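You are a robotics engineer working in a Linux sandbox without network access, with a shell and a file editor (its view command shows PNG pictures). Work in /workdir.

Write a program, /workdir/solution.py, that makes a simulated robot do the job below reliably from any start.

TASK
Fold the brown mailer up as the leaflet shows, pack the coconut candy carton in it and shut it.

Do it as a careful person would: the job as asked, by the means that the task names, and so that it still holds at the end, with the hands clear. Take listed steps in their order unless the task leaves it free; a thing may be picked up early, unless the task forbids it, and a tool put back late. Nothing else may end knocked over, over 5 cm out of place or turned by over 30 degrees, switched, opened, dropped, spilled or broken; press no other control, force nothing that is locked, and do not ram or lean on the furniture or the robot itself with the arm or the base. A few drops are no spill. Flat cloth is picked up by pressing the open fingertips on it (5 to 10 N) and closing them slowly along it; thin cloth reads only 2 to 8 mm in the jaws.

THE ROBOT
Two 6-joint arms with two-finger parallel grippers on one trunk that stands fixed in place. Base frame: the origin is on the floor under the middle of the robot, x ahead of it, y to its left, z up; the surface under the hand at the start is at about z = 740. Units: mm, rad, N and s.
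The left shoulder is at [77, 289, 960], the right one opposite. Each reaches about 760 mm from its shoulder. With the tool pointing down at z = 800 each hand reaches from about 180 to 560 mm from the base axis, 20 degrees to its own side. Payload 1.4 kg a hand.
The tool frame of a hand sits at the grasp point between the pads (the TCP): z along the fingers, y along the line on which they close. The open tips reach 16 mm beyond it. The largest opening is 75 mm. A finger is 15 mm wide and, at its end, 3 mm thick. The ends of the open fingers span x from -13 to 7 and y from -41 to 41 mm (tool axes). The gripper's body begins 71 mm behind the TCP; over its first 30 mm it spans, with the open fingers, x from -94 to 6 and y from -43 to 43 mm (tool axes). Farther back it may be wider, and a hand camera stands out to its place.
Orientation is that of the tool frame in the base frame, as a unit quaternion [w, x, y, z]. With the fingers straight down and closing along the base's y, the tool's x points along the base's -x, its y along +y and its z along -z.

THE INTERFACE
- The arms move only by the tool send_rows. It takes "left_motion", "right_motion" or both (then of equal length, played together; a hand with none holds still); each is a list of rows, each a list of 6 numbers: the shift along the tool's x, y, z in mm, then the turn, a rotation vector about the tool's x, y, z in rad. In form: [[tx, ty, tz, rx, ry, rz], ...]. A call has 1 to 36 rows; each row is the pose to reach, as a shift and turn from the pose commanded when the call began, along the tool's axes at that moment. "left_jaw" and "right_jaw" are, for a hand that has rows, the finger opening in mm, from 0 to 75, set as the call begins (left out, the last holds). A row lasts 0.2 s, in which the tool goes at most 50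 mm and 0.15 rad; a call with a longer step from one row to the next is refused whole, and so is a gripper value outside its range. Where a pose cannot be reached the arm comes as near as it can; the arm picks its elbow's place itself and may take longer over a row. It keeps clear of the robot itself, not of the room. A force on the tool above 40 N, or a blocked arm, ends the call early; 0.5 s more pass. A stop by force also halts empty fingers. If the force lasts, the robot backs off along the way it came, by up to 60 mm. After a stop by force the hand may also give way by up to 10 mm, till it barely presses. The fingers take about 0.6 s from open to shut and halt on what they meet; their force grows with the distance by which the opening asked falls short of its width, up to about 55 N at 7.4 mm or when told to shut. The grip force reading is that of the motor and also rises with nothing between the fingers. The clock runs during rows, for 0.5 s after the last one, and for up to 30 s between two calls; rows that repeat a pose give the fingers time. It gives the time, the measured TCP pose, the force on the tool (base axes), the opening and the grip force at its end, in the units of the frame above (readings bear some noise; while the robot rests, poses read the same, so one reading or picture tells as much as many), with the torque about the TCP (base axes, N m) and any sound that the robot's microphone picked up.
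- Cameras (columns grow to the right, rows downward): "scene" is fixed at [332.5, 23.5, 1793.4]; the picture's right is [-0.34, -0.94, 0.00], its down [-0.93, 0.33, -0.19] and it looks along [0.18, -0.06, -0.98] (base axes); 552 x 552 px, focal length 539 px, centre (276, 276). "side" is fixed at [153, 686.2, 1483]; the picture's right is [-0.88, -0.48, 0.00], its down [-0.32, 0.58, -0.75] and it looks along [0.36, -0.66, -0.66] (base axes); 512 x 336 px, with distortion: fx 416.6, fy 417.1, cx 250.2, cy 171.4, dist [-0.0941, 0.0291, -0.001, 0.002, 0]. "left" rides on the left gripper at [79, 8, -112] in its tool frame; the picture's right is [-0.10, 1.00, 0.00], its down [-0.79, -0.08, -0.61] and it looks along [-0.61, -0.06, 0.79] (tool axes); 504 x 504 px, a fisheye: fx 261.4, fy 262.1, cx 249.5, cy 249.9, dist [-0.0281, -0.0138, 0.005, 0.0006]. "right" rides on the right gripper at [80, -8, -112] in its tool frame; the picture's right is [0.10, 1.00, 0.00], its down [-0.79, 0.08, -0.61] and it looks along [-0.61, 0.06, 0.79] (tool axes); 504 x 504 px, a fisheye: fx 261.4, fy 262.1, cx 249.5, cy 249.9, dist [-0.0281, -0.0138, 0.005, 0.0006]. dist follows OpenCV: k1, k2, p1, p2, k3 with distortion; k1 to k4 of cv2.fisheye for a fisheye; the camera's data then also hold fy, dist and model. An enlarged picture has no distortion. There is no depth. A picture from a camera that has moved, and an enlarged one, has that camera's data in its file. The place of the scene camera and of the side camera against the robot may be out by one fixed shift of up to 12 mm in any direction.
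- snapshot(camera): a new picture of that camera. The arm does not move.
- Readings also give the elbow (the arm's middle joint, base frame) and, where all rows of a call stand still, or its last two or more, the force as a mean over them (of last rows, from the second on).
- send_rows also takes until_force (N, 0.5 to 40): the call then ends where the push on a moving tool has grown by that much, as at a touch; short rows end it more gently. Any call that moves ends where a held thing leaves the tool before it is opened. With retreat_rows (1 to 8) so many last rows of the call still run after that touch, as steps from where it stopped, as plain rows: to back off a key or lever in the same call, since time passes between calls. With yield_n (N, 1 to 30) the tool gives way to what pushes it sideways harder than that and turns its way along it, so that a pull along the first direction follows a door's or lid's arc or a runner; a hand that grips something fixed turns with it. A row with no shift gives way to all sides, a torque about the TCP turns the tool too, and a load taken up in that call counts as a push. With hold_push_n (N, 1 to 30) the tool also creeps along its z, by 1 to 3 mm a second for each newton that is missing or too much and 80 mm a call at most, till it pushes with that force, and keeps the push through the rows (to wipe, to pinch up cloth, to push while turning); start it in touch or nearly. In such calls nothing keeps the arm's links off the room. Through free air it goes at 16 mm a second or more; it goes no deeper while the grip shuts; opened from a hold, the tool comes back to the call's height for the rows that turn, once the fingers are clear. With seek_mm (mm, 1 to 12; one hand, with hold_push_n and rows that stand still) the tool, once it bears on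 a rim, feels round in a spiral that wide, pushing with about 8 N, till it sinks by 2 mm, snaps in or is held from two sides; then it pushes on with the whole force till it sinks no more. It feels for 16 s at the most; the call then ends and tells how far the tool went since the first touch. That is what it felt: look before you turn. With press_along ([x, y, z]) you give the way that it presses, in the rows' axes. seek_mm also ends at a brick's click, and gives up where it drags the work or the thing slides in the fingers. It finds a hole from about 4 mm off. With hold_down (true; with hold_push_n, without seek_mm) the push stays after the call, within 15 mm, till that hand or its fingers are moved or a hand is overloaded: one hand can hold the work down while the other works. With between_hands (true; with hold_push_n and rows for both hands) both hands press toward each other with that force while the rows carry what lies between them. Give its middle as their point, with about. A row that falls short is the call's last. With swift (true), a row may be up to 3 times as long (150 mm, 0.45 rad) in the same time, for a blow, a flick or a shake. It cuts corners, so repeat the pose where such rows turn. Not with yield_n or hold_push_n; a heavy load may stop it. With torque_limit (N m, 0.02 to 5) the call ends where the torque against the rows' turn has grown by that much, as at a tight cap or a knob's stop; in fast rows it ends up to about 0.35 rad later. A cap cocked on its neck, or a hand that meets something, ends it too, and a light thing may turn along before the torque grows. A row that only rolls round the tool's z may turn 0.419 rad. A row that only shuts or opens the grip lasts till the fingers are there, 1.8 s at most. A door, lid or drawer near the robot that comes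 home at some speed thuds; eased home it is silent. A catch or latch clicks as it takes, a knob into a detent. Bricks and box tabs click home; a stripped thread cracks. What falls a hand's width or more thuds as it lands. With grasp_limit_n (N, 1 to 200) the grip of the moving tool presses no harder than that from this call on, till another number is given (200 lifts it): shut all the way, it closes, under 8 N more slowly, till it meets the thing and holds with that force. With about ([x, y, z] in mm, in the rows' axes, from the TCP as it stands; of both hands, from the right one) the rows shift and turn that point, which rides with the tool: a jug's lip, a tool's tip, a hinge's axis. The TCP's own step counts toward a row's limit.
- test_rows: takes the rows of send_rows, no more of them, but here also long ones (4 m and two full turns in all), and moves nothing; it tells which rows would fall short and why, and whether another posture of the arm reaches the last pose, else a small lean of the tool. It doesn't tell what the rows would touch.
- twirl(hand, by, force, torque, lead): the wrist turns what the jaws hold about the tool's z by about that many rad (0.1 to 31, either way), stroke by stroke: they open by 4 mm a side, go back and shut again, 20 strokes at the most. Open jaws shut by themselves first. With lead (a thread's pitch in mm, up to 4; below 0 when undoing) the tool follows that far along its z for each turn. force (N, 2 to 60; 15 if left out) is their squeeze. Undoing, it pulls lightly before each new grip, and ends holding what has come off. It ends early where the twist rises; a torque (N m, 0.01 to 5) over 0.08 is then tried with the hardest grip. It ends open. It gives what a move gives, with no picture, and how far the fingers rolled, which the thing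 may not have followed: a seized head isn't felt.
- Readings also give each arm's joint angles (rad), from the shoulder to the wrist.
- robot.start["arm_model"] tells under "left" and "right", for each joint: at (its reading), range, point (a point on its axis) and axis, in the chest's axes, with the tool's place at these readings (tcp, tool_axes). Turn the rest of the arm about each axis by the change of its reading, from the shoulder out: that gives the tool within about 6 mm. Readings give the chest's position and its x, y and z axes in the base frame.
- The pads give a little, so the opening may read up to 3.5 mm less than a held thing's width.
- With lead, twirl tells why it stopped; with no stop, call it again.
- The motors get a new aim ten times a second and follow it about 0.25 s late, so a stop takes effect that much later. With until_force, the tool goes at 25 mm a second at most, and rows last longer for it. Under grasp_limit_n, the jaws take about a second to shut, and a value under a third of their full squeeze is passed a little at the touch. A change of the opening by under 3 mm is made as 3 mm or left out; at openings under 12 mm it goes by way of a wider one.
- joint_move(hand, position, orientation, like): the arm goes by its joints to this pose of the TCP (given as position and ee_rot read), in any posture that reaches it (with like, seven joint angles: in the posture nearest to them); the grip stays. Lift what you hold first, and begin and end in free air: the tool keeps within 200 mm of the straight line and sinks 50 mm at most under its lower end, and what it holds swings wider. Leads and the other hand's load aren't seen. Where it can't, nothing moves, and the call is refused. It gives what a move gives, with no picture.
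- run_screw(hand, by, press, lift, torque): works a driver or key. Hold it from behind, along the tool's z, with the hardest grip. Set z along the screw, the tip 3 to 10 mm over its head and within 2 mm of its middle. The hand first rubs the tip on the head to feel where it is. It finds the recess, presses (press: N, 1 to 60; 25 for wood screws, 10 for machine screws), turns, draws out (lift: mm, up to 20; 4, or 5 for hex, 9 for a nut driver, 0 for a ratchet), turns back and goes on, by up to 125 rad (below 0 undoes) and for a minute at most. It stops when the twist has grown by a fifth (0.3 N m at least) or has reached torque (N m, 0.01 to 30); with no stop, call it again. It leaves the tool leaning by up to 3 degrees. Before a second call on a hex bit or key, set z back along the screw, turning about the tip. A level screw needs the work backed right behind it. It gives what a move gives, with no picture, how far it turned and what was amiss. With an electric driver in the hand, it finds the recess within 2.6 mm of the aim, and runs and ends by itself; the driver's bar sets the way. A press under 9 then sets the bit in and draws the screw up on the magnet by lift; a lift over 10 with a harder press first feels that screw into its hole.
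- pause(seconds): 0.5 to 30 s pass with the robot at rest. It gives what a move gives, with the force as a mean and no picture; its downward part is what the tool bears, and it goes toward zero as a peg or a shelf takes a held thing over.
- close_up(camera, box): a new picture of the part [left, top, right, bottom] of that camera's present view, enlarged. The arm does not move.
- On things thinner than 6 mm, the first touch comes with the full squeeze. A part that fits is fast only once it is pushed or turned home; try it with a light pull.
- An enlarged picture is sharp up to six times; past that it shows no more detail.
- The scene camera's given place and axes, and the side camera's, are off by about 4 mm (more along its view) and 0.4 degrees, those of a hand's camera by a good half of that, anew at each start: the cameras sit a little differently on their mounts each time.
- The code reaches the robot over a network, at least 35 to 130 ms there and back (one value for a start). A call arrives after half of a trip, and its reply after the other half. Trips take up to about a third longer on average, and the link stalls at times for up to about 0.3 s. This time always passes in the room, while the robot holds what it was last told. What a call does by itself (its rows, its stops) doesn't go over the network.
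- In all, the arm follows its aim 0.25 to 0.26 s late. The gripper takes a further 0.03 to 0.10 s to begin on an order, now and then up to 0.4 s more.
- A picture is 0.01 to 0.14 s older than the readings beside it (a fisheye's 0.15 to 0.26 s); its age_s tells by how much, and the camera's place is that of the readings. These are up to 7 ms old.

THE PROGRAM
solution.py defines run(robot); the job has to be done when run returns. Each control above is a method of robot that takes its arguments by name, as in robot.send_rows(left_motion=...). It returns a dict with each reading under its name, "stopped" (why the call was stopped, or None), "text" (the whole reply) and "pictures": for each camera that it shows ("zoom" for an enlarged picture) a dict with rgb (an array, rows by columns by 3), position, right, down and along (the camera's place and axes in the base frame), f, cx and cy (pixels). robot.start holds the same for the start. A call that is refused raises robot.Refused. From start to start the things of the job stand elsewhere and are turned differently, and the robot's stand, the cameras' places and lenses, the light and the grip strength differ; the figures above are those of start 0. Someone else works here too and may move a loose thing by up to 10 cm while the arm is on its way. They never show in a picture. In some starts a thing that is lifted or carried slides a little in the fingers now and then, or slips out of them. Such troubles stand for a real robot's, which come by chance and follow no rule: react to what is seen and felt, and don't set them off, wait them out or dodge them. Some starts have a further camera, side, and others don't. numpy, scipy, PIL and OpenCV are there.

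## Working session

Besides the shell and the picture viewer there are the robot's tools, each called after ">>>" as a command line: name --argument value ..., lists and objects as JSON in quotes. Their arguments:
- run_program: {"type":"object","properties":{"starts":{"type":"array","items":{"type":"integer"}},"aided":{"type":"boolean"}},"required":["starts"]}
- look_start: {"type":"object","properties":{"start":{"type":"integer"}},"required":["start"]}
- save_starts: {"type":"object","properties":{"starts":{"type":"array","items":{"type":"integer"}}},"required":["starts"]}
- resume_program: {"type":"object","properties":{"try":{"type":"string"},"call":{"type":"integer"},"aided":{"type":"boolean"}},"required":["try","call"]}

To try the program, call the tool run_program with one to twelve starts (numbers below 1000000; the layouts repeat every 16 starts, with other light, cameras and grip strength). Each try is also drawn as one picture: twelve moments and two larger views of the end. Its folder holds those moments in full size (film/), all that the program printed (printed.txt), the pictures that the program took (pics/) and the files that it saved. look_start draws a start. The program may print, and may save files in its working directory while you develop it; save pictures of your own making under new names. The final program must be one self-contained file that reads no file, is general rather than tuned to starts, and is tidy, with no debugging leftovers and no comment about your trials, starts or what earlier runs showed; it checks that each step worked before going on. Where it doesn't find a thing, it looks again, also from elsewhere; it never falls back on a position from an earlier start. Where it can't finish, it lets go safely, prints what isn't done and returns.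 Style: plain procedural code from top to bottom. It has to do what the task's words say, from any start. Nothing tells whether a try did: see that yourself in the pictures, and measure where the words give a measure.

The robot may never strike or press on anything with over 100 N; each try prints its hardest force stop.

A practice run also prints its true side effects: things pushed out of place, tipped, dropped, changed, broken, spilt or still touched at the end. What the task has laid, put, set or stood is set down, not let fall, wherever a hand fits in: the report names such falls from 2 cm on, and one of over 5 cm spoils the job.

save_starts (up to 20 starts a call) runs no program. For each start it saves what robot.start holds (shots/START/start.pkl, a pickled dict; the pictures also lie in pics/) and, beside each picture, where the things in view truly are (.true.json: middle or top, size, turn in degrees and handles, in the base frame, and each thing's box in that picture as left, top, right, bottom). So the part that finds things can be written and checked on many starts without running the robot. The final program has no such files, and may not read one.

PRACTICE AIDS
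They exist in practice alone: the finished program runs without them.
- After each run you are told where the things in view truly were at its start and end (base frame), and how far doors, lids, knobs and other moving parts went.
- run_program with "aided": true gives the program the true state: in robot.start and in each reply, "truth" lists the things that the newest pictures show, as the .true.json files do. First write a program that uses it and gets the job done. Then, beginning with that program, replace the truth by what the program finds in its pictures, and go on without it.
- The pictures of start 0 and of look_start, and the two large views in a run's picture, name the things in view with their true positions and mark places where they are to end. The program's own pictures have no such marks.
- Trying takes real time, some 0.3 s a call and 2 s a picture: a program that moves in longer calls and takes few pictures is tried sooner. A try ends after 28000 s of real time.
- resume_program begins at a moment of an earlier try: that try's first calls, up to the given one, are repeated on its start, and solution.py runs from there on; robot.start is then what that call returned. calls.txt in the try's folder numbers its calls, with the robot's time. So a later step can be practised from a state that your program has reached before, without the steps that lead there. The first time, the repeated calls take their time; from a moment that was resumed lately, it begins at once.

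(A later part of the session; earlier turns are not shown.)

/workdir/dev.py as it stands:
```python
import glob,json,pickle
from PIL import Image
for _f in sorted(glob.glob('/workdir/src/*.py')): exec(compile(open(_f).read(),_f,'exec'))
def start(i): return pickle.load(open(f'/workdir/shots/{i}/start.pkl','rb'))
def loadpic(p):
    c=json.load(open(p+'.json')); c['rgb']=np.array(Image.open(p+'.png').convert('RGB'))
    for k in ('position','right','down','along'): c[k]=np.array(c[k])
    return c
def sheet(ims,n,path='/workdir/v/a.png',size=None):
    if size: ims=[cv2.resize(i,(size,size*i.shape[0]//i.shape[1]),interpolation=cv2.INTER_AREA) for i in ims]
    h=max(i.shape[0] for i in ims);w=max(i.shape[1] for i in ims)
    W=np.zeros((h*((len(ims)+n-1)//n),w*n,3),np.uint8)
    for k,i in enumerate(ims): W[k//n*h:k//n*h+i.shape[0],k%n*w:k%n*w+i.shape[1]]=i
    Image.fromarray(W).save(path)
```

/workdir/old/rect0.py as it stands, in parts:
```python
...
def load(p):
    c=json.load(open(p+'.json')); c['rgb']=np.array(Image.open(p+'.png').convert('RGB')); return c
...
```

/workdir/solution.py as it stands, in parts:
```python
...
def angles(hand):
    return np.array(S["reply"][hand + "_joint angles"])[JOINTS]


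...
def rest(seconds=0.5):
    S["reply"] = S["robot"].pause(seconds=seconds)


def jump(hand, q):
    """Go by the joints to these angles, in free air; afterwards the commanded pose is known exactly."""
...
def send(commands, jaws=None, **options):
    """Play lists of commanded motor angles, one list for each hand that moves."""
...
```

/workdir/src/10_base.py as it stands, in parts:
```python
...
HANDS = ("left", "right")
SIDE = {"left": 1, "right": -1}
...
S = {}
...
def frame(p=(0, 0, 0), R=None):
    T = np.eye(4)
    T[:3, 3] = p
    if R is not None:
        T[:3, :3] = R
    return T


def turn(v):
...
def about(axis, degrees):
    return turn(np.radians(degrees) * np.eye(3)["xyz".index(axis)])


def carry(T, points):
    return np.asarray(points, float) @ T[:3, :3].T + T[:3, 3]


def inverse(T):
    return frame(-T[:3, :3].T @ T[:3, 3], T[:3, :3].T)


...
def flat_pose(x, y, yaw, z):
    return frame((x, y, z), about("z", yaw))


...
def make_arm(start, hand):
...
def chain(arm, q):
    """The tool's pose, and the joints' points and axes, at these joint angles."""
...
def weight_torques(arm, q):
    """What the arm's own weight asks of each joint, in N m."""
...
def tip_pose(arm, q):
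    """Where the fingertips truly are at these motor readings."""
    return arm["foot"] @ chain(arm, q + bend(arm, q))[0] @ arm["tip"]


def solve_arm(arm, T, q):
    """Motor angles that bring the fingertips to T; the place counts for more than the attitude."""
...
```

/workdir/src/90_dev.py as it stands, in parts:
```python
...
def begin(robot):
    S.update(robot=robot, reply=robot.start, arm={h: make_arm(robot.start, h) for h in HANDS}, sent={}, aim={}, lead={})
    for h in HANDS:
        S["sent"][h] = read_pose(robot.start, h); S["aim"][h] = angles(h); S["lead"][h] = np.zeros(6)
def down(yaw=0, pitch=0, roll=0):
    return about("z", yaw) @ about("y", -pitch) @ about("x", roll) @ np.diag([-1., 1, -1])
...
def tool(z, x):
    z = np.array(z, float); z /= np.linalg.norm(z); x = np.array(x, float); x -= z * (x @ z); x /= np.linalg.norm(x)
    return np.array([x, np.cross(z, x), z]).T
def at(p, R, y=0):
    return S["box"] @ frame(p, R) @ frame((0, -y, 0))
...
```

View /workdir/v/a.png

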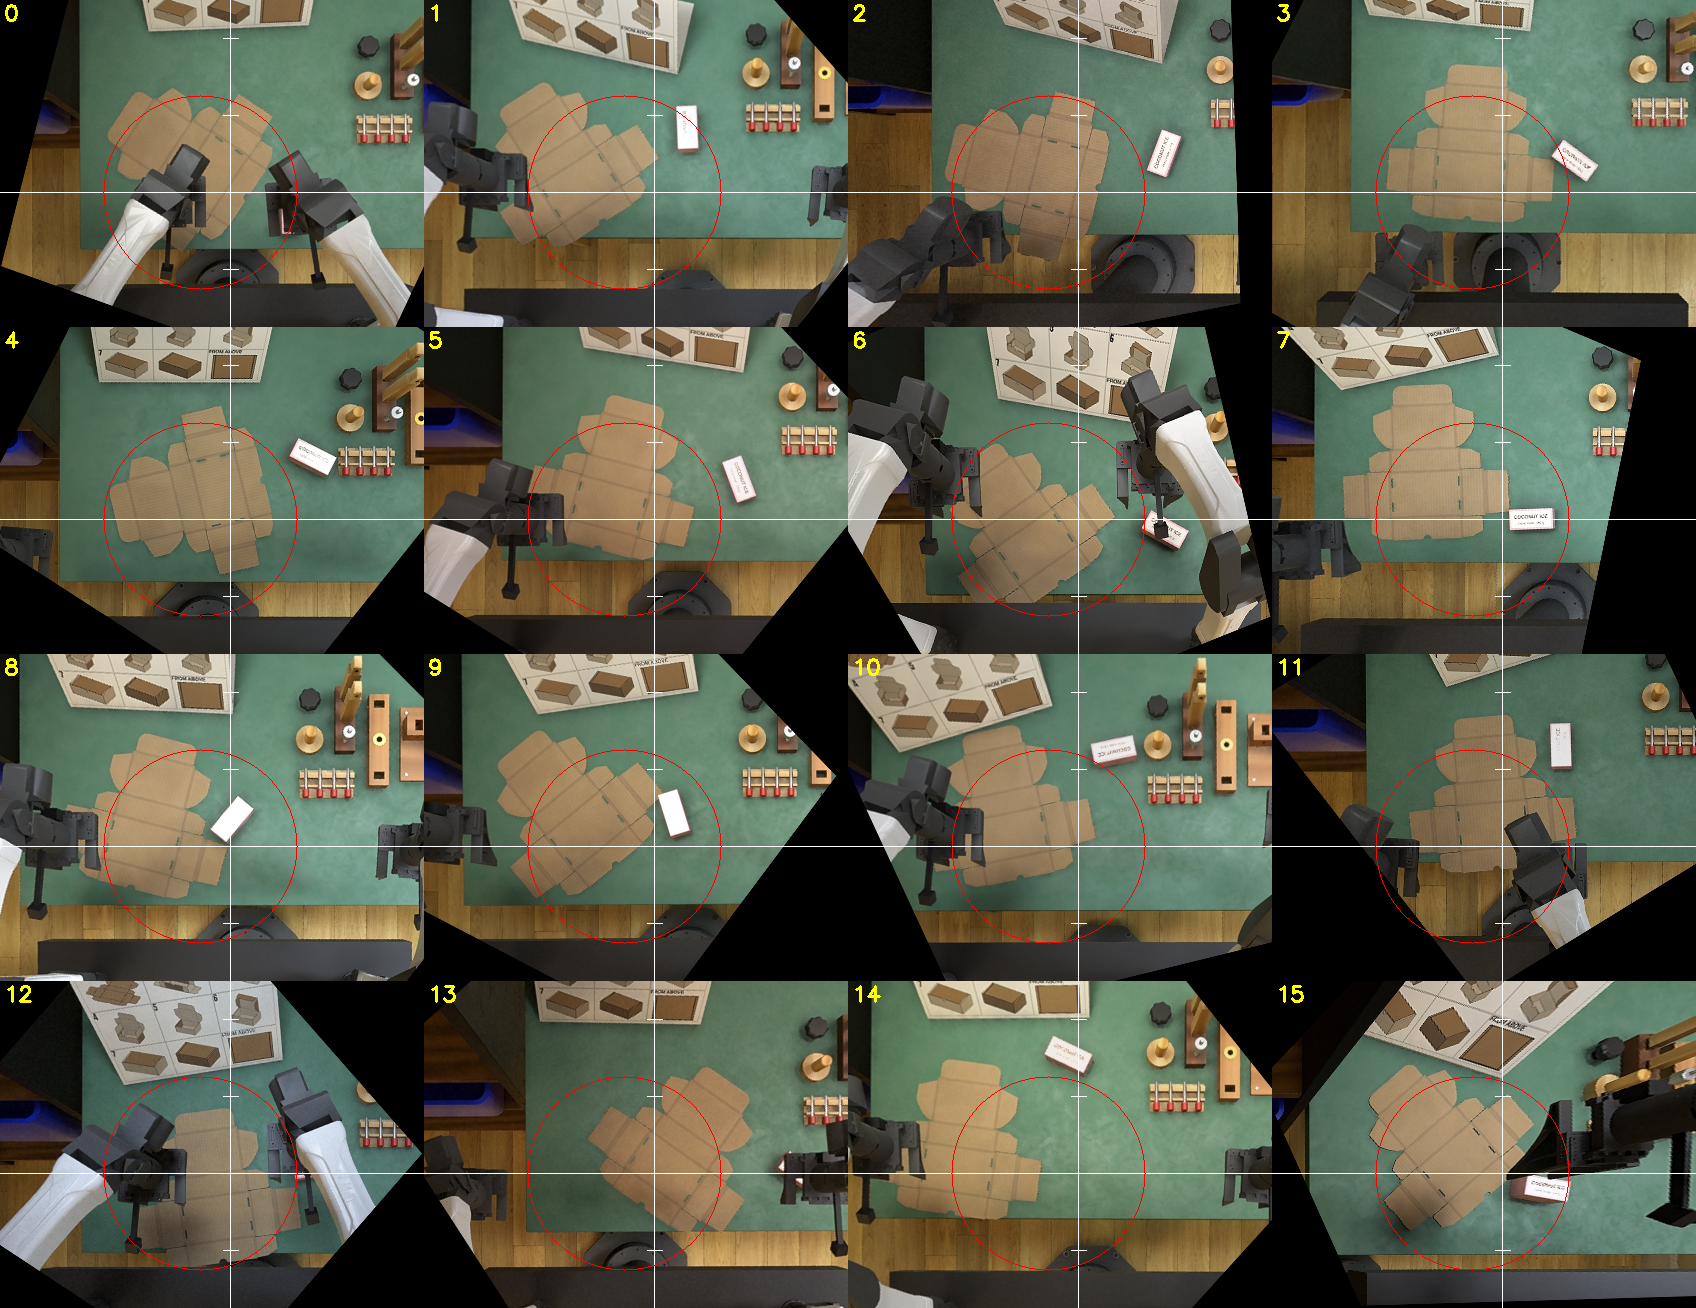

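```bash
cd /workdir
cat > src/25_blank.py <<'E'


# ---------------------------------------------------------------- the mailer's shape
# The mailer's frame: origin on the table under the middle of its floor, x to its right, y toward the lid, z up.
# A panel is its parent, a point on its crease, the way it points from there, and its outline in the flat blank.

BOARD = 3.0
HALF_OUTLINE = [
    (0, -105.3), (5.3, -106.8), (9.2, -110.7), (10.6, -116), (89.5, -116), (91, -114), (119, -112.3), (143.7, -98.5),
    (143.7, -66), (139.5, -61.8), (139.5, -60), (150.7, -60), (151, -56), (212.2, -52.8), (212.2, -43), (215.3, -40),
    (215.3, -21), (212.2, -18.5), (212.2, 18.5), (215.3, 21), (215.3, 40), (212.2, 43), (212.2, 52.8), (151, 56),
    (150.7, 60), (139.5, 60), (139.5, 61.8), (143.7, 66), (143.7, 98.5), (119, 112.3), (91, 114), (89, 117), (89, 120),
    (96.5, 124), (104.5, 130.5), (114, 142), (126, 161), (130, 167.5), (130, 205.7), (82.5, 223.3), (82, 230), (77, 231),
    (77, 259), (75.5, 267), (70.5, 275), (63.5, 279.5), (55.5, 281.3), (0, 281.3)]


def whole(half):
    return np.array(half + [(-x, y) for x, y in half[::-1] if x], float)


def make_panels():
    ear = [(89.9, 61.8), (139.5, 61.8), (143.7, 66), (143.7, 98.5), (119, 112.3), (89.9, 114)]
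    panels = {"floor": (None, (0, 0), (0, 1), whole([(93.2, -59), (93.2, 59)])),
              "front": ("floor", (0, -59), (0, -1), whole(HALF_OUTLINE[:4] + [(89.9, -116), (89.9, -59)])),
              "back": ("floor", (0, 59), (0, 1), whole([(89.9, 59), (89.9, 117)])),
              "lid": ("back", (0, 117), (0, 1), whole([(82, 117), (82, 231.5)])),
              "tuck": ("lid", (0, 231.5), (0, 1), whole([(77, 231.5)] + HALF_OUTLINE[-6:-1]))}
    for hand in HANDS:
        for name, parent, x, outline in (
                ("front ear", "front", 89.9, [(x, -y) for x, y in ear[::-1]]), ("back ear", "back", 89.9, ear),
                ("outer", "floor", 93.2, [(93.2, -59.5), (151.4, -60), (151.4, 60), (93.2, 59.5)]),
                ("top", hand + " outer", 151.4, [(151.4, -56), (158.2, -55.6), (158.2, 55.6), (151.4, 56)]),
                ("inner", hand + " top", 158.2, [(158.2, -55.6)] + HALF_OUTLINE[13:23] + [(158.2, 55.6)]),
                ("wing", "lid", 82, [(82, 119)] + HALF_OUTLINE[32:39] + [(82, 223.3)])):
            s = -SIDE[hand]
            panels[hand + " " + name] = (parent, (s * x, 0), (s, 0), (np.array(outline) * (s, 1))[::s])
    return panels


OUTLINE = whole(HALF_OUTLINE)
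PANELS = make_panels()


def panel_poses(box, folds):
    """For each panel, what takes it from the flat blank to its place, given the creases' angles in degrees."""
    poses = {}
    for name, (parent, (x, y), (u, v), _) in PANELS.items():
        R, hinge = turn(np.radians(folds.get(name, 0)) * np.array([v, -u, 0])), np.array([x, y, BOARD / 2])
        poses[name] = poses[parent] @ frame(hinge - R @ hinge, R) if parent else box
    return poses


def along_edges(polygon, step):
    """Points along a polygon's longer edges, with the edges' directions."""
    points, ways = [], []
    for a, b in zip(polygon, np.roll(polygon, -1, 0)):
        length = np.linalg.norm(b - a)
        if length >= 7:
            way = (b - a) / length
            for s in np.linspace(2, length - 2, max(1, int((length - 3) / step)) + 2)[1:-1]:
                points.append(a + way * s)
                ways.append(way)
    return np.array(points), np.array(ways)
E
cat > geo.py <<'E'
from dev import *
from scipy.spatial import cKDTree
def _box(lo,hi,st=6):
    g=[np.linspace(a,b,max(2,int((b-a)/st)+2)) for a,b in zip(lo,hi)]
    P=np.stack(np.meshgrid(*g,indexing='ij'),-1).reshape(-1,3)
    return P[((P==lo)|(P==hi)).any(1)]
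def _cyl(a,b,r,st=8):
    a,b=np.array(a,float),np.array(b,float);d=b-a;L=np.linalg.norm(d);d/=L;u=np.cross(d,[.3,.5,.8]);u/=np.linalg.norm(u);v=np.cross(d,u)
    return np.array([a+d*s+r*(u*np.cos(t)+v*np.sin(t)) for s in np.linspace(0,L,int(L/st)+2) for t in np.linspace(0,2*np.pi,int(6.3*r/st)+1)[:-1]])
_H={}
def hand_points(hand,gap):
    k=(hand,round(gap))
    if k in _H: return _H[k]
    F=[]
    for h in list(range(0,30,3))+list(range(30,76,5)):
        lo=np.interp(h,[0,20,40,50,66,75],[-6,-24,-42,-52,-94,-94]); th=np.interp(h,[0,25,65,75],[3,7,21,21])
        for x in np.linspace(lo,6,int((6-lo)/5)+2):
            for s in (-1,1): F+=[(x,s*gap/2,-h),(x,s*min(gap/2+th,max(43,gap/2+min(th,8))),-h)]
    parts={'finger':np.array(F),'body':np.r_[_box((-94,-43,-117),(6,43,-75)),_cyl((-44,0,-117),(-44,0,-205),36)],
      'cam':np.r_[_box((68,8*SIDE[hand]-12,-142),(94,8*SIDE[hand]+12,-116)),_cyl((-10,0,-170),(79,8*SIDE[hand],-132),7)]}
    _H[k]=parts; return parts
def arm_points(hand,q,gap):
    A=S['arm'][hand];T=tip_pose(A,q);_,p,a=chain(A,q)
    out={k:carry(T,v) for k,v in hand_points(hand,gap).items()}
    out['wrist']=np.r_[_cyl(p[4]-a[4]*35,p[4]+a[4]*45,32),_cyl(p[3]-a[3]*38,p[3]+a[3]*38,34),_cyl(p[3],p[4],28)]
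    out['fore']=_cyl(p[2],p[3],34,14)
    return out
def poly_dist(P,poly):
    a=poly;b=np.roll(poly,-1,0);d=b-a
    t=np.clip(((P[:,None]-a)*d).sum(-1)/((d*d).sum(-1)+1e-9),0,1);D=np.linalg.norm(P[:,None]-a-t[...,None]*d,axis=-1).min(1)
    y=P[:,1:2];x=P[:,0:1];c=((a[:,1]>y)!=(b[:,1]>y))&(x<a[:,0]+(y-a[:,1])*d[:,0]/(d[:,1]+1e-12))
    return np.where(c.sum(1)%2,0,D)
def to_panels(parts,box,folds,skip=()):
    out=[]
    for n,T in panel_poses(box,folds).items():
        if n in skip: continue
        for k,P in parts.items():
            L=carry(inverse(T),P);dz=abs(L[:,2]-1.5);m=dz<40
            if m.any(): out.append((round(float((np.hypot(poly_dist(L[m,:2],PANELS[n][3]),dz[m])-1.5).min())),k,n))
    return sorted(out)
def between(A,B):
    return sorted((round(float(cKDTree(P).query(Q)[0].min())),k,l) for k,P in A.items() for l,Q in B.items())
def setup(i=11,x=420,y=0,yaw=0):
    st=start(i);S.update(reply=st,arm={h:make_arm(st,h) for h in HANDS},box=flat_pose(x,y,yaw,740))
def ik(h,T,q=None):
    best=None
    for q0 in ([q] if q is not None else [np.radians([-SIDE[h]*35,30,100,50,90,j]) for j in (0,-80,80)]):
        r=solve_arm(S['arm'][h],T,q0);r=solve_arm(S['arm'][h],T,r[0])
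        if best is None or r[1]+r[2]<best[1]+best[2]-.05: best=r
    return best
def draw(scenes,views=((0,90),(0,0),(90,0)),size=330,scale=.55):
    ims=[]
    for arms,folds in scenes:
      for az,el in views:
        R=about('x',-(90-el))@about('z',az); im=np.full((size,size,3),255,np.uint8)
        px=lambda P:(np.array([size/2,size*(.5 if el>45 else .85)])+(carry(inverse(S['box']),P)@R.T)[:,:2]*(scale,-scale)).astype(np.int32)
        for parts,col in zip(arms,((40,40,220),(20,150,20))):
            for P in parts.values():
                for u,v in px(P):
                    if 0<=u<size and 0<=v<size: im[v,u]=col
        for n,T in panel_poses(S['box'],folds).items():
            o=PANELS[n][3];cv2.polylines(im,[px(carry(T,np.c_[o,np.full(len(o),1.5)]))],True,(170,90,20),1)
        ims.append(im)
    return ims
E
cat > t1.py <<'E'
from geo import *
setup()
for n,p in PANELS.items(): print(n,round(cv2.contourArea(p[3].astype(np.float32),True)),end='; ')
def rep(tag,holder,Th,gh,pusher,Tp,gp,folds,skip=()):
    qh,m1,t1=ik(holder,Th);qp,m2,t2=ik(pusher,Tp);A=arm_points(holder,qh,gh);B=arm_points(pusher,qp,gp)
    print(tag,np.degrees(qh).round(),round(m1+t1),np.degrees(qp).round(),round(m2+t2),between(A,B)[0],to_panels(A,S['box'],folds,('floor',))[:1],to_panels(B,S['box'],folds,skip)[:1])
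    return (A,B),folds
def lean(az,t):
    a,t=np.radians(az),np.radians(t);return (-np.cos(a)*np.sin(t),-np.sin(a)*np.sin(t),-np.cos(t))
print()
for x0 in (370,470):
  setup(x=x0);sc=[]
  Th=at((0,-15,3),tool(lean(90,30),(0,1,0)))
  u=lambda a:np.array([0,-np.cos(np.radians(a)),np.sin(np.radians(a))])
  sc.append(rep('f0','left',Th,75,'right',at((-20,-119,0),tool(lean(-90,12),(-1,0,0))),0,{},('front',)))
  sc.append(rep('f45','left',Th,75,'right',at((-20,-62,0)+57*u(45),tool(lean(-90,12),(-1,0,0))),0,{'front':45},('front',)))
  sc.append(rep('f110','left',Th,75,'right',at((-20,-62,0)+42*u(110),tool(lean(-90,40),(-1,0,0))),0,{'front':110},('front',)))
  Th=at((0,10,3),tool(lean(-90,35),(-1,0,0)))
  u=lambda a:np.array([0,np.cos(np.radians(a)),np.sin(np.radians(a))])
  sc.append(rep('b0','right',Th,0,'left',at((0,284,0),tool(lean(90,12),(-1,0,0))),0,{'front':88},('tuck',)))
  sc.append(rep('b50','right',Th,0,'left',at((0,62,0)+221*u(50),tool(lean(90,12),(-1,0,0))),0,{'front':88,'back':42,'lid':9},('tuck',)))
  sc.append(rep('b115','right',Th,0,'left',at((0,62,0)+150*u(112),tool(lean(90,55),(-1,0,0))),0,{'front':88,'back':108,'lid':9},('tuck','lid')))
sheet(draw(sc,((-90,0),)),3)
E
python3 t1.py
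```

```text
floor 21995; front 10079; back 10428; lid 18778; tuck 7440; left front ear 2562; left back ear 2562; left outer 6955; left top 759; left inner 5988; left wing 3757; right front ear 2562; right back ear 2562; right outer 6955; right top 759; right inner 5988; right wing 3757; 
f0 [ 40.  41. 105.  14.  68. -46.] 0 [ 23.  37. 112.  26.  79.  24.] 0 (35, 'finger', 'body') [(37, 'finger', 'front')] [(56, 'finger', 'floor')]
f45 [ 40.  41. 105.  14.  68. -46.] 0 [ 26.  32. 108.  34.  79.  26.] 0 (19, 'body', 'body') [(37, 'finger', 'front')] [(55, 'finger', 'floor')]
f110 [ 40.  41. 105.  14.  68. -46.] 0 [ 22.  35. 117.  11.  53.  28.] 0 (8, 'body', 'body') [(7, 'finger', 'front')] [(35, 'finger', 'floor')]
b0 [ 30.  46. 104.  11.  60.  35.] 0 [ -4.  37. 112.  32.  78.  -4.] 0 (255, 'body', 'body') [(0, 'body', 'front')] [(48, 'finger', 'lid')]
b50 [ 30.  46. 104.  11.  60.  35.] 0 [ 9. 20. 95. 63. 78. 10.] 0 (215, 'body', 'finger') [(0, 'body', 'front')] [(47, 'finger', 'lid')]
b115 [ 30.  46. 104.  11.  60.  35.] 0 [ 22.  27. 112.  12.  41.  36.] 0 (32, 'body', 'finger') [(0, 'body', 'front')] [(58, 'finger', 'right wing')]
f0 [ 33.  56.  74.  32.  65. -54.] 0 [18. 54. 80. 43. 79. 19.] 0 (35, 'finger', 'body') [(37, 'finger', 'front')] [(56, 'finger', 'floor')]
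f45 [ 33.  56.  74.  32.  65. -54.] 0 [20. 51. 76. 50. 79. 21.] 0 (19, 'body', 'body') [(37, 'finger', 'front')] [(55, 'finger', 'floor')]
f110 [ 33.  56.  74.  32.  65. -54.] 0 [17. 51. 86. 30. 52. 22.] 0 (8, 'body', 'body') [(7, 'finger', 'front')] [(35, 'finger', 'floor')]
b0 [24. 63. 69. 32. 58. 29.] 0 [-3. 54. 78. 48. 78. -3.] 0 (255, 'body', 'body') [(0, 'body', 'front')] [(48, 'finger', 'lid')]
b50 [24. 63. 69. 32. 58. 29.] 0 [ 7. 44. 57. 77. 78.  7.] 0 (215, 'body', 'finger') [(0, 'body', 'front')] [(47, 'finger', 'lid')]
b115 [24. 63. 69. 32. 58. 29.] 0 [18. 47. 78. 32. 39. 29.] 0 (32, 'body', 'finger') [(0, 'body', 'front')] [(58, 'finger', 'right wing')]
```

View /workdir/v/a.png

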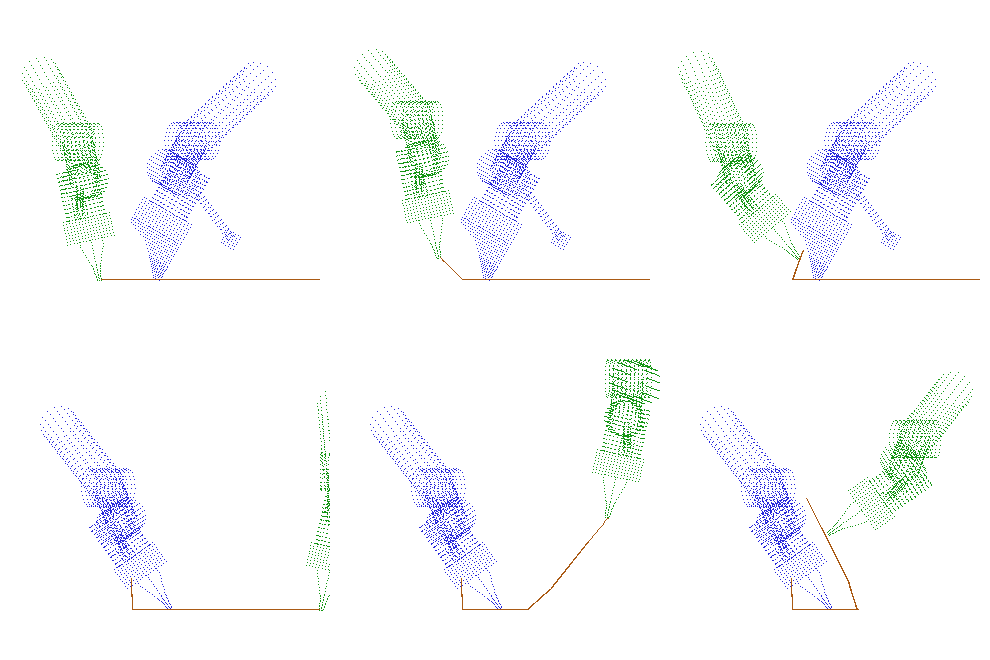

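```bash
cd /workdir; cat >> src/90_dev.py <<'E'
def lean(az,t):
    a,t=np.radians(az),np.radians(t);return np.array((-np.cos(a)*np.sin(t),-np.sin(a)*np.sin(t),-np.cos(t)))
E
cat > exp.py <<'E'
def run(robot):
    begin(robot); rng=np.random.default_rng(1); D=[]
    for h in HANDS:
        s=SIDE[h]; jump(h,solve_arm(S['arm'][h],frame((380,s*230,900),down()),angles(h))[0])
    for k in range(45):
        cmd={}; 
        for h in HANDS:
            s=SIDE[h]
            if k%3==0:
                for _ in range(50):
                    T=frame((rng.uniform(330,500),s*rng.uniform(170,300),rng.uniform(850,950)),tool(lean(s*rng.uniform(60,200),rng.uniform(0,50)),(-1,s*rng.uniform(-.3,3),0)))
                    q,m,t=solve_arm(S['arm'][h],T,S['aim'][h])
                    if m+t<1: break
            else: q=S['aim'][h]+np.radians(rng.choice([-1,1],6)*rng.uniform(3,6,6))
            n=6 if k%3==0 else 3
            cmd[h]=[S['aim'][h]+(q-S['aim'][h])*(i+1)/n for i in range(n)]
        q0={h:angles(h) for h in HANDS}
        ok=send(cmd); q1={h:angles(h) for h in HANDS}; r1=S['reply']; rest(1.0)
        for h in HANDS:
            S['aim'][h]=cmd[h][-1]
            if ok: D.append(dict(h=h,q0=q0[h],cmd=cmd[h][-1],q1=q1[h],q2=angles(h),F=S['reply'][h+'_wrist_force'],M=S['reply'][h+'_wrist_torque']))
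            else: jump(h,angles(h))
    pickle.dump((D,{h:S['arm'][h] for h in HANDS}),open('free.pkl','wb'))
E
cat src/*.py exp.py > solution.py
```

```text
(no output)
```

>>> run_program --starts '[11,3]'

```text
start 11: the program ran to its end; ended at 158 s after 92 calls; force stops 0; side effects: none; picture: runs/012_start11/film.png
truly, at the start (base frame, mm): brown mailer middle [443.0, 19.0, 741.0], turned -85.0 degrees; coconut candy carton middle [644.0, -161.0, 756.0], turned 1.0 degrees; brown mailer inside top [447.0, 19.0, 743.0], turned -85.0 degrees; brown mailer right front ear middle [367.0, -105.0, 741.0], turned to -0.0 degrees (shut 90.0, open 0.0); brown mailer left front ear middle [346.0, 126.0, 741.0], turned to -0.0 degrees (shut 90.0, open 0.0); brown mailer right wall top middle [456.0, -136.0, 741.0], turned to 0.0 degrees (shut 90.0, open 0.0); brown mailer right inner wall middle [459.0, -167.0, 741.0], turned to 0.0 degrees (shut 90.0, open 0.0); brown mailer left outer wall middle [432.0, 141.0, 741.0], turned to -0.0 degrees (shut 90.0, open 0.0); brown mailer right outer wall middle [454.0, -103.0, 741.0], turned to -0.0 degrees (shut 90.0, open 0.0); brown mailer left wall top middle [429.0, 173.0, 741.0], turned to 0.0 degrees (shut 90.0, open 0.0); brown mailer left inner wall middle [426.0, 204.0, 741.0], turned to 0.0 degrees (shut 90.0, open 0.0); brown mailer front wall middle [355.0, 11.0, 741.0], turned to -0.0 degrees (shut 90.0, open 0.0); brown mailer left back ear middle [519.0, 142.0, 741.0], turned to 0.0 degrees (shut 90.0, open 0.0); brown mailer right back ear middle [539.0, -89.0, 741.0], turned to 0.0 degrees (shut 90.0, open 0.0); brown mailer back wall middle [530.0, 26.0, 741.0], turned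 to -0.0 degrees (shut 90.0, open 0.0); brown mailer left lid wing middle [608.0, 137.0, 741.0], turned to 0.0 degrees (shut 90.0, open 0.0)
truly, at the end (base frame, mm): brown mailer middle [443.0, 19.0, 741.0], turned -85.0 degrees; coconut candy carton middle [644.0, -161.0, 756.0], turned 1.0 degrees; brown mailer inside top [447.0, 19.0, 743.0], turned -85.0 degrees; brown mailer right inner wall middle [459.0, -167.0, 741.0], turned to 0.0 degrees (shut 90.0, open 0.0); brown mailer right front ear middle [367.0, -105.0, 741.0], turned to -0.0 degrees (shut 90.0, open 0.0); brown mailer left inner wall middle [426.0, 204.0, 741.0], turned to 0.0 degrees (shut 90.0, open 0.0); brown mailer right wall top middle [456.0, -136.0, 741.0], turned to 0.0 degrees (shut 90.0, open 0.0); brown mailer left wall top middle [429.0, 173.0, 741.0], turned to 0.0 degrees (shut 90.0, open 0.0); brown mailer left front ear middle [346.0, 126.0, 741.0], turned to -0.0 degrees (shut 90.0, open 0.0); brown mailer right outer wall middle [454.0, -103.0, 741.0], turned to -0.0 degrees (shut 90.0, open 0.0); brown mailer left outer wall middle [432.0, 141.0, 741.0], turned to -0.0 degrees (shut 90.0, open 0.0); brown mailer left back ear middle [519.0, 142.0, 741.0], turned to 0.0 degrees (shut 90.0, open 0.0); brown mailer right back ear middle [539.0, -89.0, 741.0], turned to 0.0 degrees (shut 90.0, open 0.0); brown mailer front wall middle [355.0, 11.0, 741.0], turned to -0.0 degrees (shut 90.0, open 0.0); brown mailer left lid wing middle [608.0, 137.0, 741.0], turned to 0.0 degrees (shut 90.0, open 0.0); cross pin middle [661.0, -396.0, 754.0], turned -90.0 degrees
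truly, parts that move: brown mailer right front ear turns from 90 (shut) to 0 (open) degrees: -0 at the start, -0 to -0 on the way, -0 at the end; brown mailer left front ear turns from 90 (shut) to 0 (open) degrees: -0 at the start, -0 to -0 on the way, -0 at the end; brown mailer right wall top turns from 90 (shut) to 0 (open) degrees: 0 at the start, 0 to 0 on the way, 0 at the end; brown mailer right inner wall turns from 90 (shut) to 0 (open) degrees: 0 at the start, 0 to 0 on the way, 0 at the end; brown mailer left outer wall turns from 90 (shut) to 0 (open) degrees: -0 at the start, -0 to -0 on the way, -0 at the end; brown mailer right outer wall turns from 90 (shut) to 0 (open) degrees: -0 at the start, -0 to -0 on the way, -0 at the end; brown mailer left wall top turns from 90 (shut) to 0 (open) degrees: 0 at the start, 0 to 0 on the way, 0 at the end; brown mailer left inner wall turns from 90 (shut) to 0 (open) degrees: 0 at the start, 0 to 0 on the way, 0 at the end

start 3: the program ran to its end; ended at 157 s after 92 calls; force stops 0; side effects: none; picture: runs/012_start3/film.png
truly, at the start (base frame, mm): brown mailer middle [446.0, 87.0, 741.0], turned -94.0 degrees; coconut candy carton middle [486.0, -180.0, 756.0], turned -126.0 degrees; brown mailer inside top [450.0, 87.0, 743.0], turned -94.0 degrees; brown mailer left front ear middle [367.0, 208.0, 741.0], turned to -0.0 degrees (shut 90.0, open 0.0); brown mailer front wall middle [358.0, 93.0, 741.0], turned to 0.0 degrees (shut 90.0, open 0.0); brown mailer left outer wall middle [454.0, 209.0, 741.0], turned to -0.0 degrees (shut 90.0, open 0.0); brown mailer left wall top middle [456.0, 241.0, 741.0], turned to 0.0 degrees (shut 90.0, open 0.0); brown mailer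 right front ear middle [352.0, -23.0, 741.0], turned to -0.0 degrees (shut 90.0, open 0.0); brown mailer left inner wall middle [458.0, 273.0, 741.0], turned to 0.0 degrees (shut 90.0, open 0.0); cross pin middle [611.0, -454.0, 754.0], turned -90.0 degrees; cross pin middle [611.0, -418.0, 754.0], turned -90.0 degrees; cross pin middle [611.0, -382.0, 754.0], turned -90.0 degrees; brown mailer right outer wall middle [438.0, -35.0, 741.0], turned to -0.0 degrees (shut 90.0, open 0.0); brown mailer left back ear middle [540.0, 197.0, 741.0], turned to 0.0 degrees (shut 90.0, open 0.0); pin rest middle [610.0, -400.0, 749.0], turned -90.0 degrees; brown mailer back wall middle [534.0, 81.0, 741.0], turned to -0.0 degrees (shut 90.0, open 0.0)
truly, at the end (base frame, mm): brown mailer middle [446.0, 87.0, 741.0], turned -94.0 degrees; coconut candy carton middle [486.0, -180.0, 756.0], turned -126.0 degrees; brown mailer inside top [450.0, 87.0, 743.0], turned -94.0 degrees; brown mailer left front ear middle [367.0, 208.0, 741.0], turned to -0.0 degrees (shut 90.0, open 0.0); brown mailer left wall top middle [456.0, 241.0, 741.0], turned to 0.0 degrees (shut 90.0, open 0.0); brown mailer left inner wall middle [458.0, 273.0, 741.0], turned to 0.0 degrees (shut 90.0, open 0.0); brown mailer right inner wall middle [433.0, -99.0, 741.0], turned to 0.0 degrees (shut 90.0, open 0.0); brown mailer left outer wall middle [454.0, 209.0, 741.0], turned to -0.0 degrees (shut 90.0, open 0.0); brown mailer right wall top middle [436.0, -68.0, 741.0], turned to 0.0 degrees (shut 90.0, open 0.0); brown mailer front wall middle [358.0, 93.0, 741.0], turned to 0.0 degrees (shut 90.0, open 0.0); brown mailer right front ear middle [352.0, -23.0, 741.0], turned to -0.0 degrees (shut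 90.0, open 0.0); brown mailer right outer wall middle [438.0, -35.0, 741.0], turned to -0.0 degrees (shut 90.0, open 0.0); brown mailer left back ear middle [540.0, 197.0, 741.0], turned to 0.0 degrees (shut 90.0, open 0.0); cross pin middle [611.0, -346.0, 754.0], turned -90.0 degrees; cross pin middle [611.0, -382.0, 754.0], turned -90.0 degrees; cross pin middle [611.0, -418.0, 754.0], turned -90.0 degrees
truly, parts that move: brown mailer left front ear turns from 90 (shut) to 0 (open) degrees: -0 at the start, -0 to -0 on the way, -0 at the end; brown mailer front wall turns from 90 (shut) to 0 (open) degrees: 0 at the start, 0 to 0 on the way, 0 at the end; brown mailer left outer wall turns from 90 (shut) to 0 (open) degrees: -0 at the start, -0 to -0 on the way, -0 at the end; brown mailer left wall top turns from 90 (shut) to 0 (open) degrees: 0 at the start, 0 to 0 on the way, 0 at the end; brown mailer right front ear turns from 90 (shut) to 0 (open) degrees: -0 at the start, -0 to -0 on the way, -0 at the end; brown mailer left inner wall turns from 90 (shut) to 0 (open) degrees: 0 at the start, 0 to 0 on the way, 0 at the end; brown mailer right outer wall turns from 90 (shut) to 0 (open) degrees: -0 at the start, -0 to -0 on the way, -0 at the end; brown mailer left back ear turns from 90 (shut) to 0 (open) degrees: 0 at the start, 0 to 0 on the way, 0 at the end
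```

```bash
cd /workdir; cat > t1.py <<'E'
from dev import *
np.set_printoptions(precision=2)
for f in sorted(glob.glob('runs/*/free.pkl')):
  D,arms=pickle.load(open(f,'rb'));print(f,len(D))
  for h in HANDS:
    E=[d for d in D if d['h']==h];tau=np.array([weight_torques(arms[h],d['q2']) for d in E])
    for j in range(6):
        mv=np.degrees([d['q2'][j]-d['q0'][j] for d in E]);m=abs(mv)>.7;s=np.sign(mv)
        A=np.c_[0*s+1,tau[:,j],s,s*abs(tau[:,j])][m]; out=[]
        for key in ('q1','q2'):
            y=np.degrees([d['cmd'][j]-d[key][j] for d in E])[m]
            x=np.linalg.lstsq(A,y,rcond=1e-6)[0];out.append(f'{x} rms {np.std(y-A@x):.2f}')
        print(h[0],j+1,m.sum(),'tau %.1f..%.1f'%(tau[:,j].min(),tau[:,j].max()),*out)
E
python3 t1.py
```

```text
runs/012_start11/free.pkl 90
l 1 44 tau 0.0..0.0 [-0.04  0.    0.34  0.  ] rms 0.17 [-0.03  0.    0.32  0.  ] rms 0.17
l 2 42 tau 3.2..10.4 [ 0.2  -0.07  0.26  0.15] rms 0.17 [ 0.22 -0.07  0.2   0.15] rms 0.15
l 3 45 tau 3.8..5.8 [-1.01  0.18  0.79  0.03] rms 0.29 [-0.84  0.15  0.56  0.06] rms 0.26
l 4 44 tau -0.1..1.0 [-0.05  0.01  1.05  0.36] rms 0.36 [-0.11  0.18  0.72  0.42] rms 0.22
l 5 44 tau -0.2..0.3 [-0.03 -1.56  1.07  0.59] rms 0.28 [ 0.01 -0.66  0.74  0.76] rms 0.13
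l 6 44 tau 0.0..0.0 [-0.04  0.    1.08  0.  ] rms 0.32 [-0.03  0.    0.69  0.  ] rms 0.16
r 1 45 tau 0.0..0.0 [-0.04  0.    0.35  0.  ] rms 0.15 [-0.04  0.    0.32  0.  ] rms 0.14
r 2 44 tau 2.9..11.5 [ 0.01 -0.02  0.38  0.11] rms 0.24 [ 0.02 -0.02  0.39  0.1 ] rms 0.24
r 3 44 tau 3.7..5.9 [-0.64  0.08  1.14 -0.01] rms 0.32 [-0.28  0.01  0.99 -0.  ] rms 0.31
r 4 45 tau -0.4..1.1 [-0.07  0.05  1.11  0.32] rms 0.39 [-0.05  0.06  0.7   0.33] rms 0.28
r 5 45 tau -0.2..0.4 [ 0.03 -1.19  0.98  2.02] rms 0.44 [-0.01 -0.36  0.65  1.38] rms 0.13
r 6 45 tau 0.0..0.0 [-0.05  0.    1.29  0.  ] rms 0.46 [-0.05  0.    0.77  0.  ] rms 0.13
runs/012_start3/free.pkl 90
l 1 44 tau 0.0..0.0 [-0.04  0.    0.46  0.  ] rms 0.18 [-0.03  0.    0.43  0.  ] rms 0.18
l 2 43 tau 3.3..10.4 [-0.13 -0.02  0.23  0.13] rms 0.15 [-0.17 -0.01  0.18  0.13] rms 0.14
l 3 45 tau 3.7..5.8 [-0.94  0.17  0.34  0.13] rms 0.28 [-0.45  0.09 -0.39  0.26] rms 0.23
l 4 44 tau -0.1..1.0 [-0.01 -0.08  0.88  0.44] rms 0.34 [-0.02 -0.04  0.58  0.44] rms 0.19
l 5 44 tau -0.2..0.3 [ 0.   -1.22  0.89  1.44] rms 0.27 [ 0.02 -0.57  0.57  1.39] rms 0.12
l 6 44 tau 0.0..0.0 [-0.02  0.    1.16  0.  ] rms 0.22 [-0.02  0.    0.79  0.  ] rms 0.20
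r 1 45 tau 0.0..0.0 [0.05 0.   0.38 0.  ] rms 0.17 [0.06 0.   0.33 0.  ] rms 0.16
r 2 43 tau 2.9..11.5 [ 0.09 -0.04  0.4   0.11] rms 0.20 [ 0.13 -0.05  0.36  0.11] rms 0.20
r 3 45 tau 3.7..5.9 [-0.62  0.11  0.3   0.16] rms 0.29 [-0.26  0.04 -0.14  0.22] rms 0.27
r 4 45 tau -0.4..1.1 [-0.05 -0.1   0.93  0.4 ] rms 0.38 [-0.1   0.    0.5   0.48] rms 0.22
r 5 45 tau -0.2..0.4 [ 0.1  -1.67  1.16  1.51] rms 0.44 [ 0.05 -0.58  0.84  1.33] rms 0.16
r 6 45 tau 0.0..0.0 [0.06 0.   1.16 0.  ] rms 0.42 [0.05 0.   0.68 0.  ] rms 0.17
```

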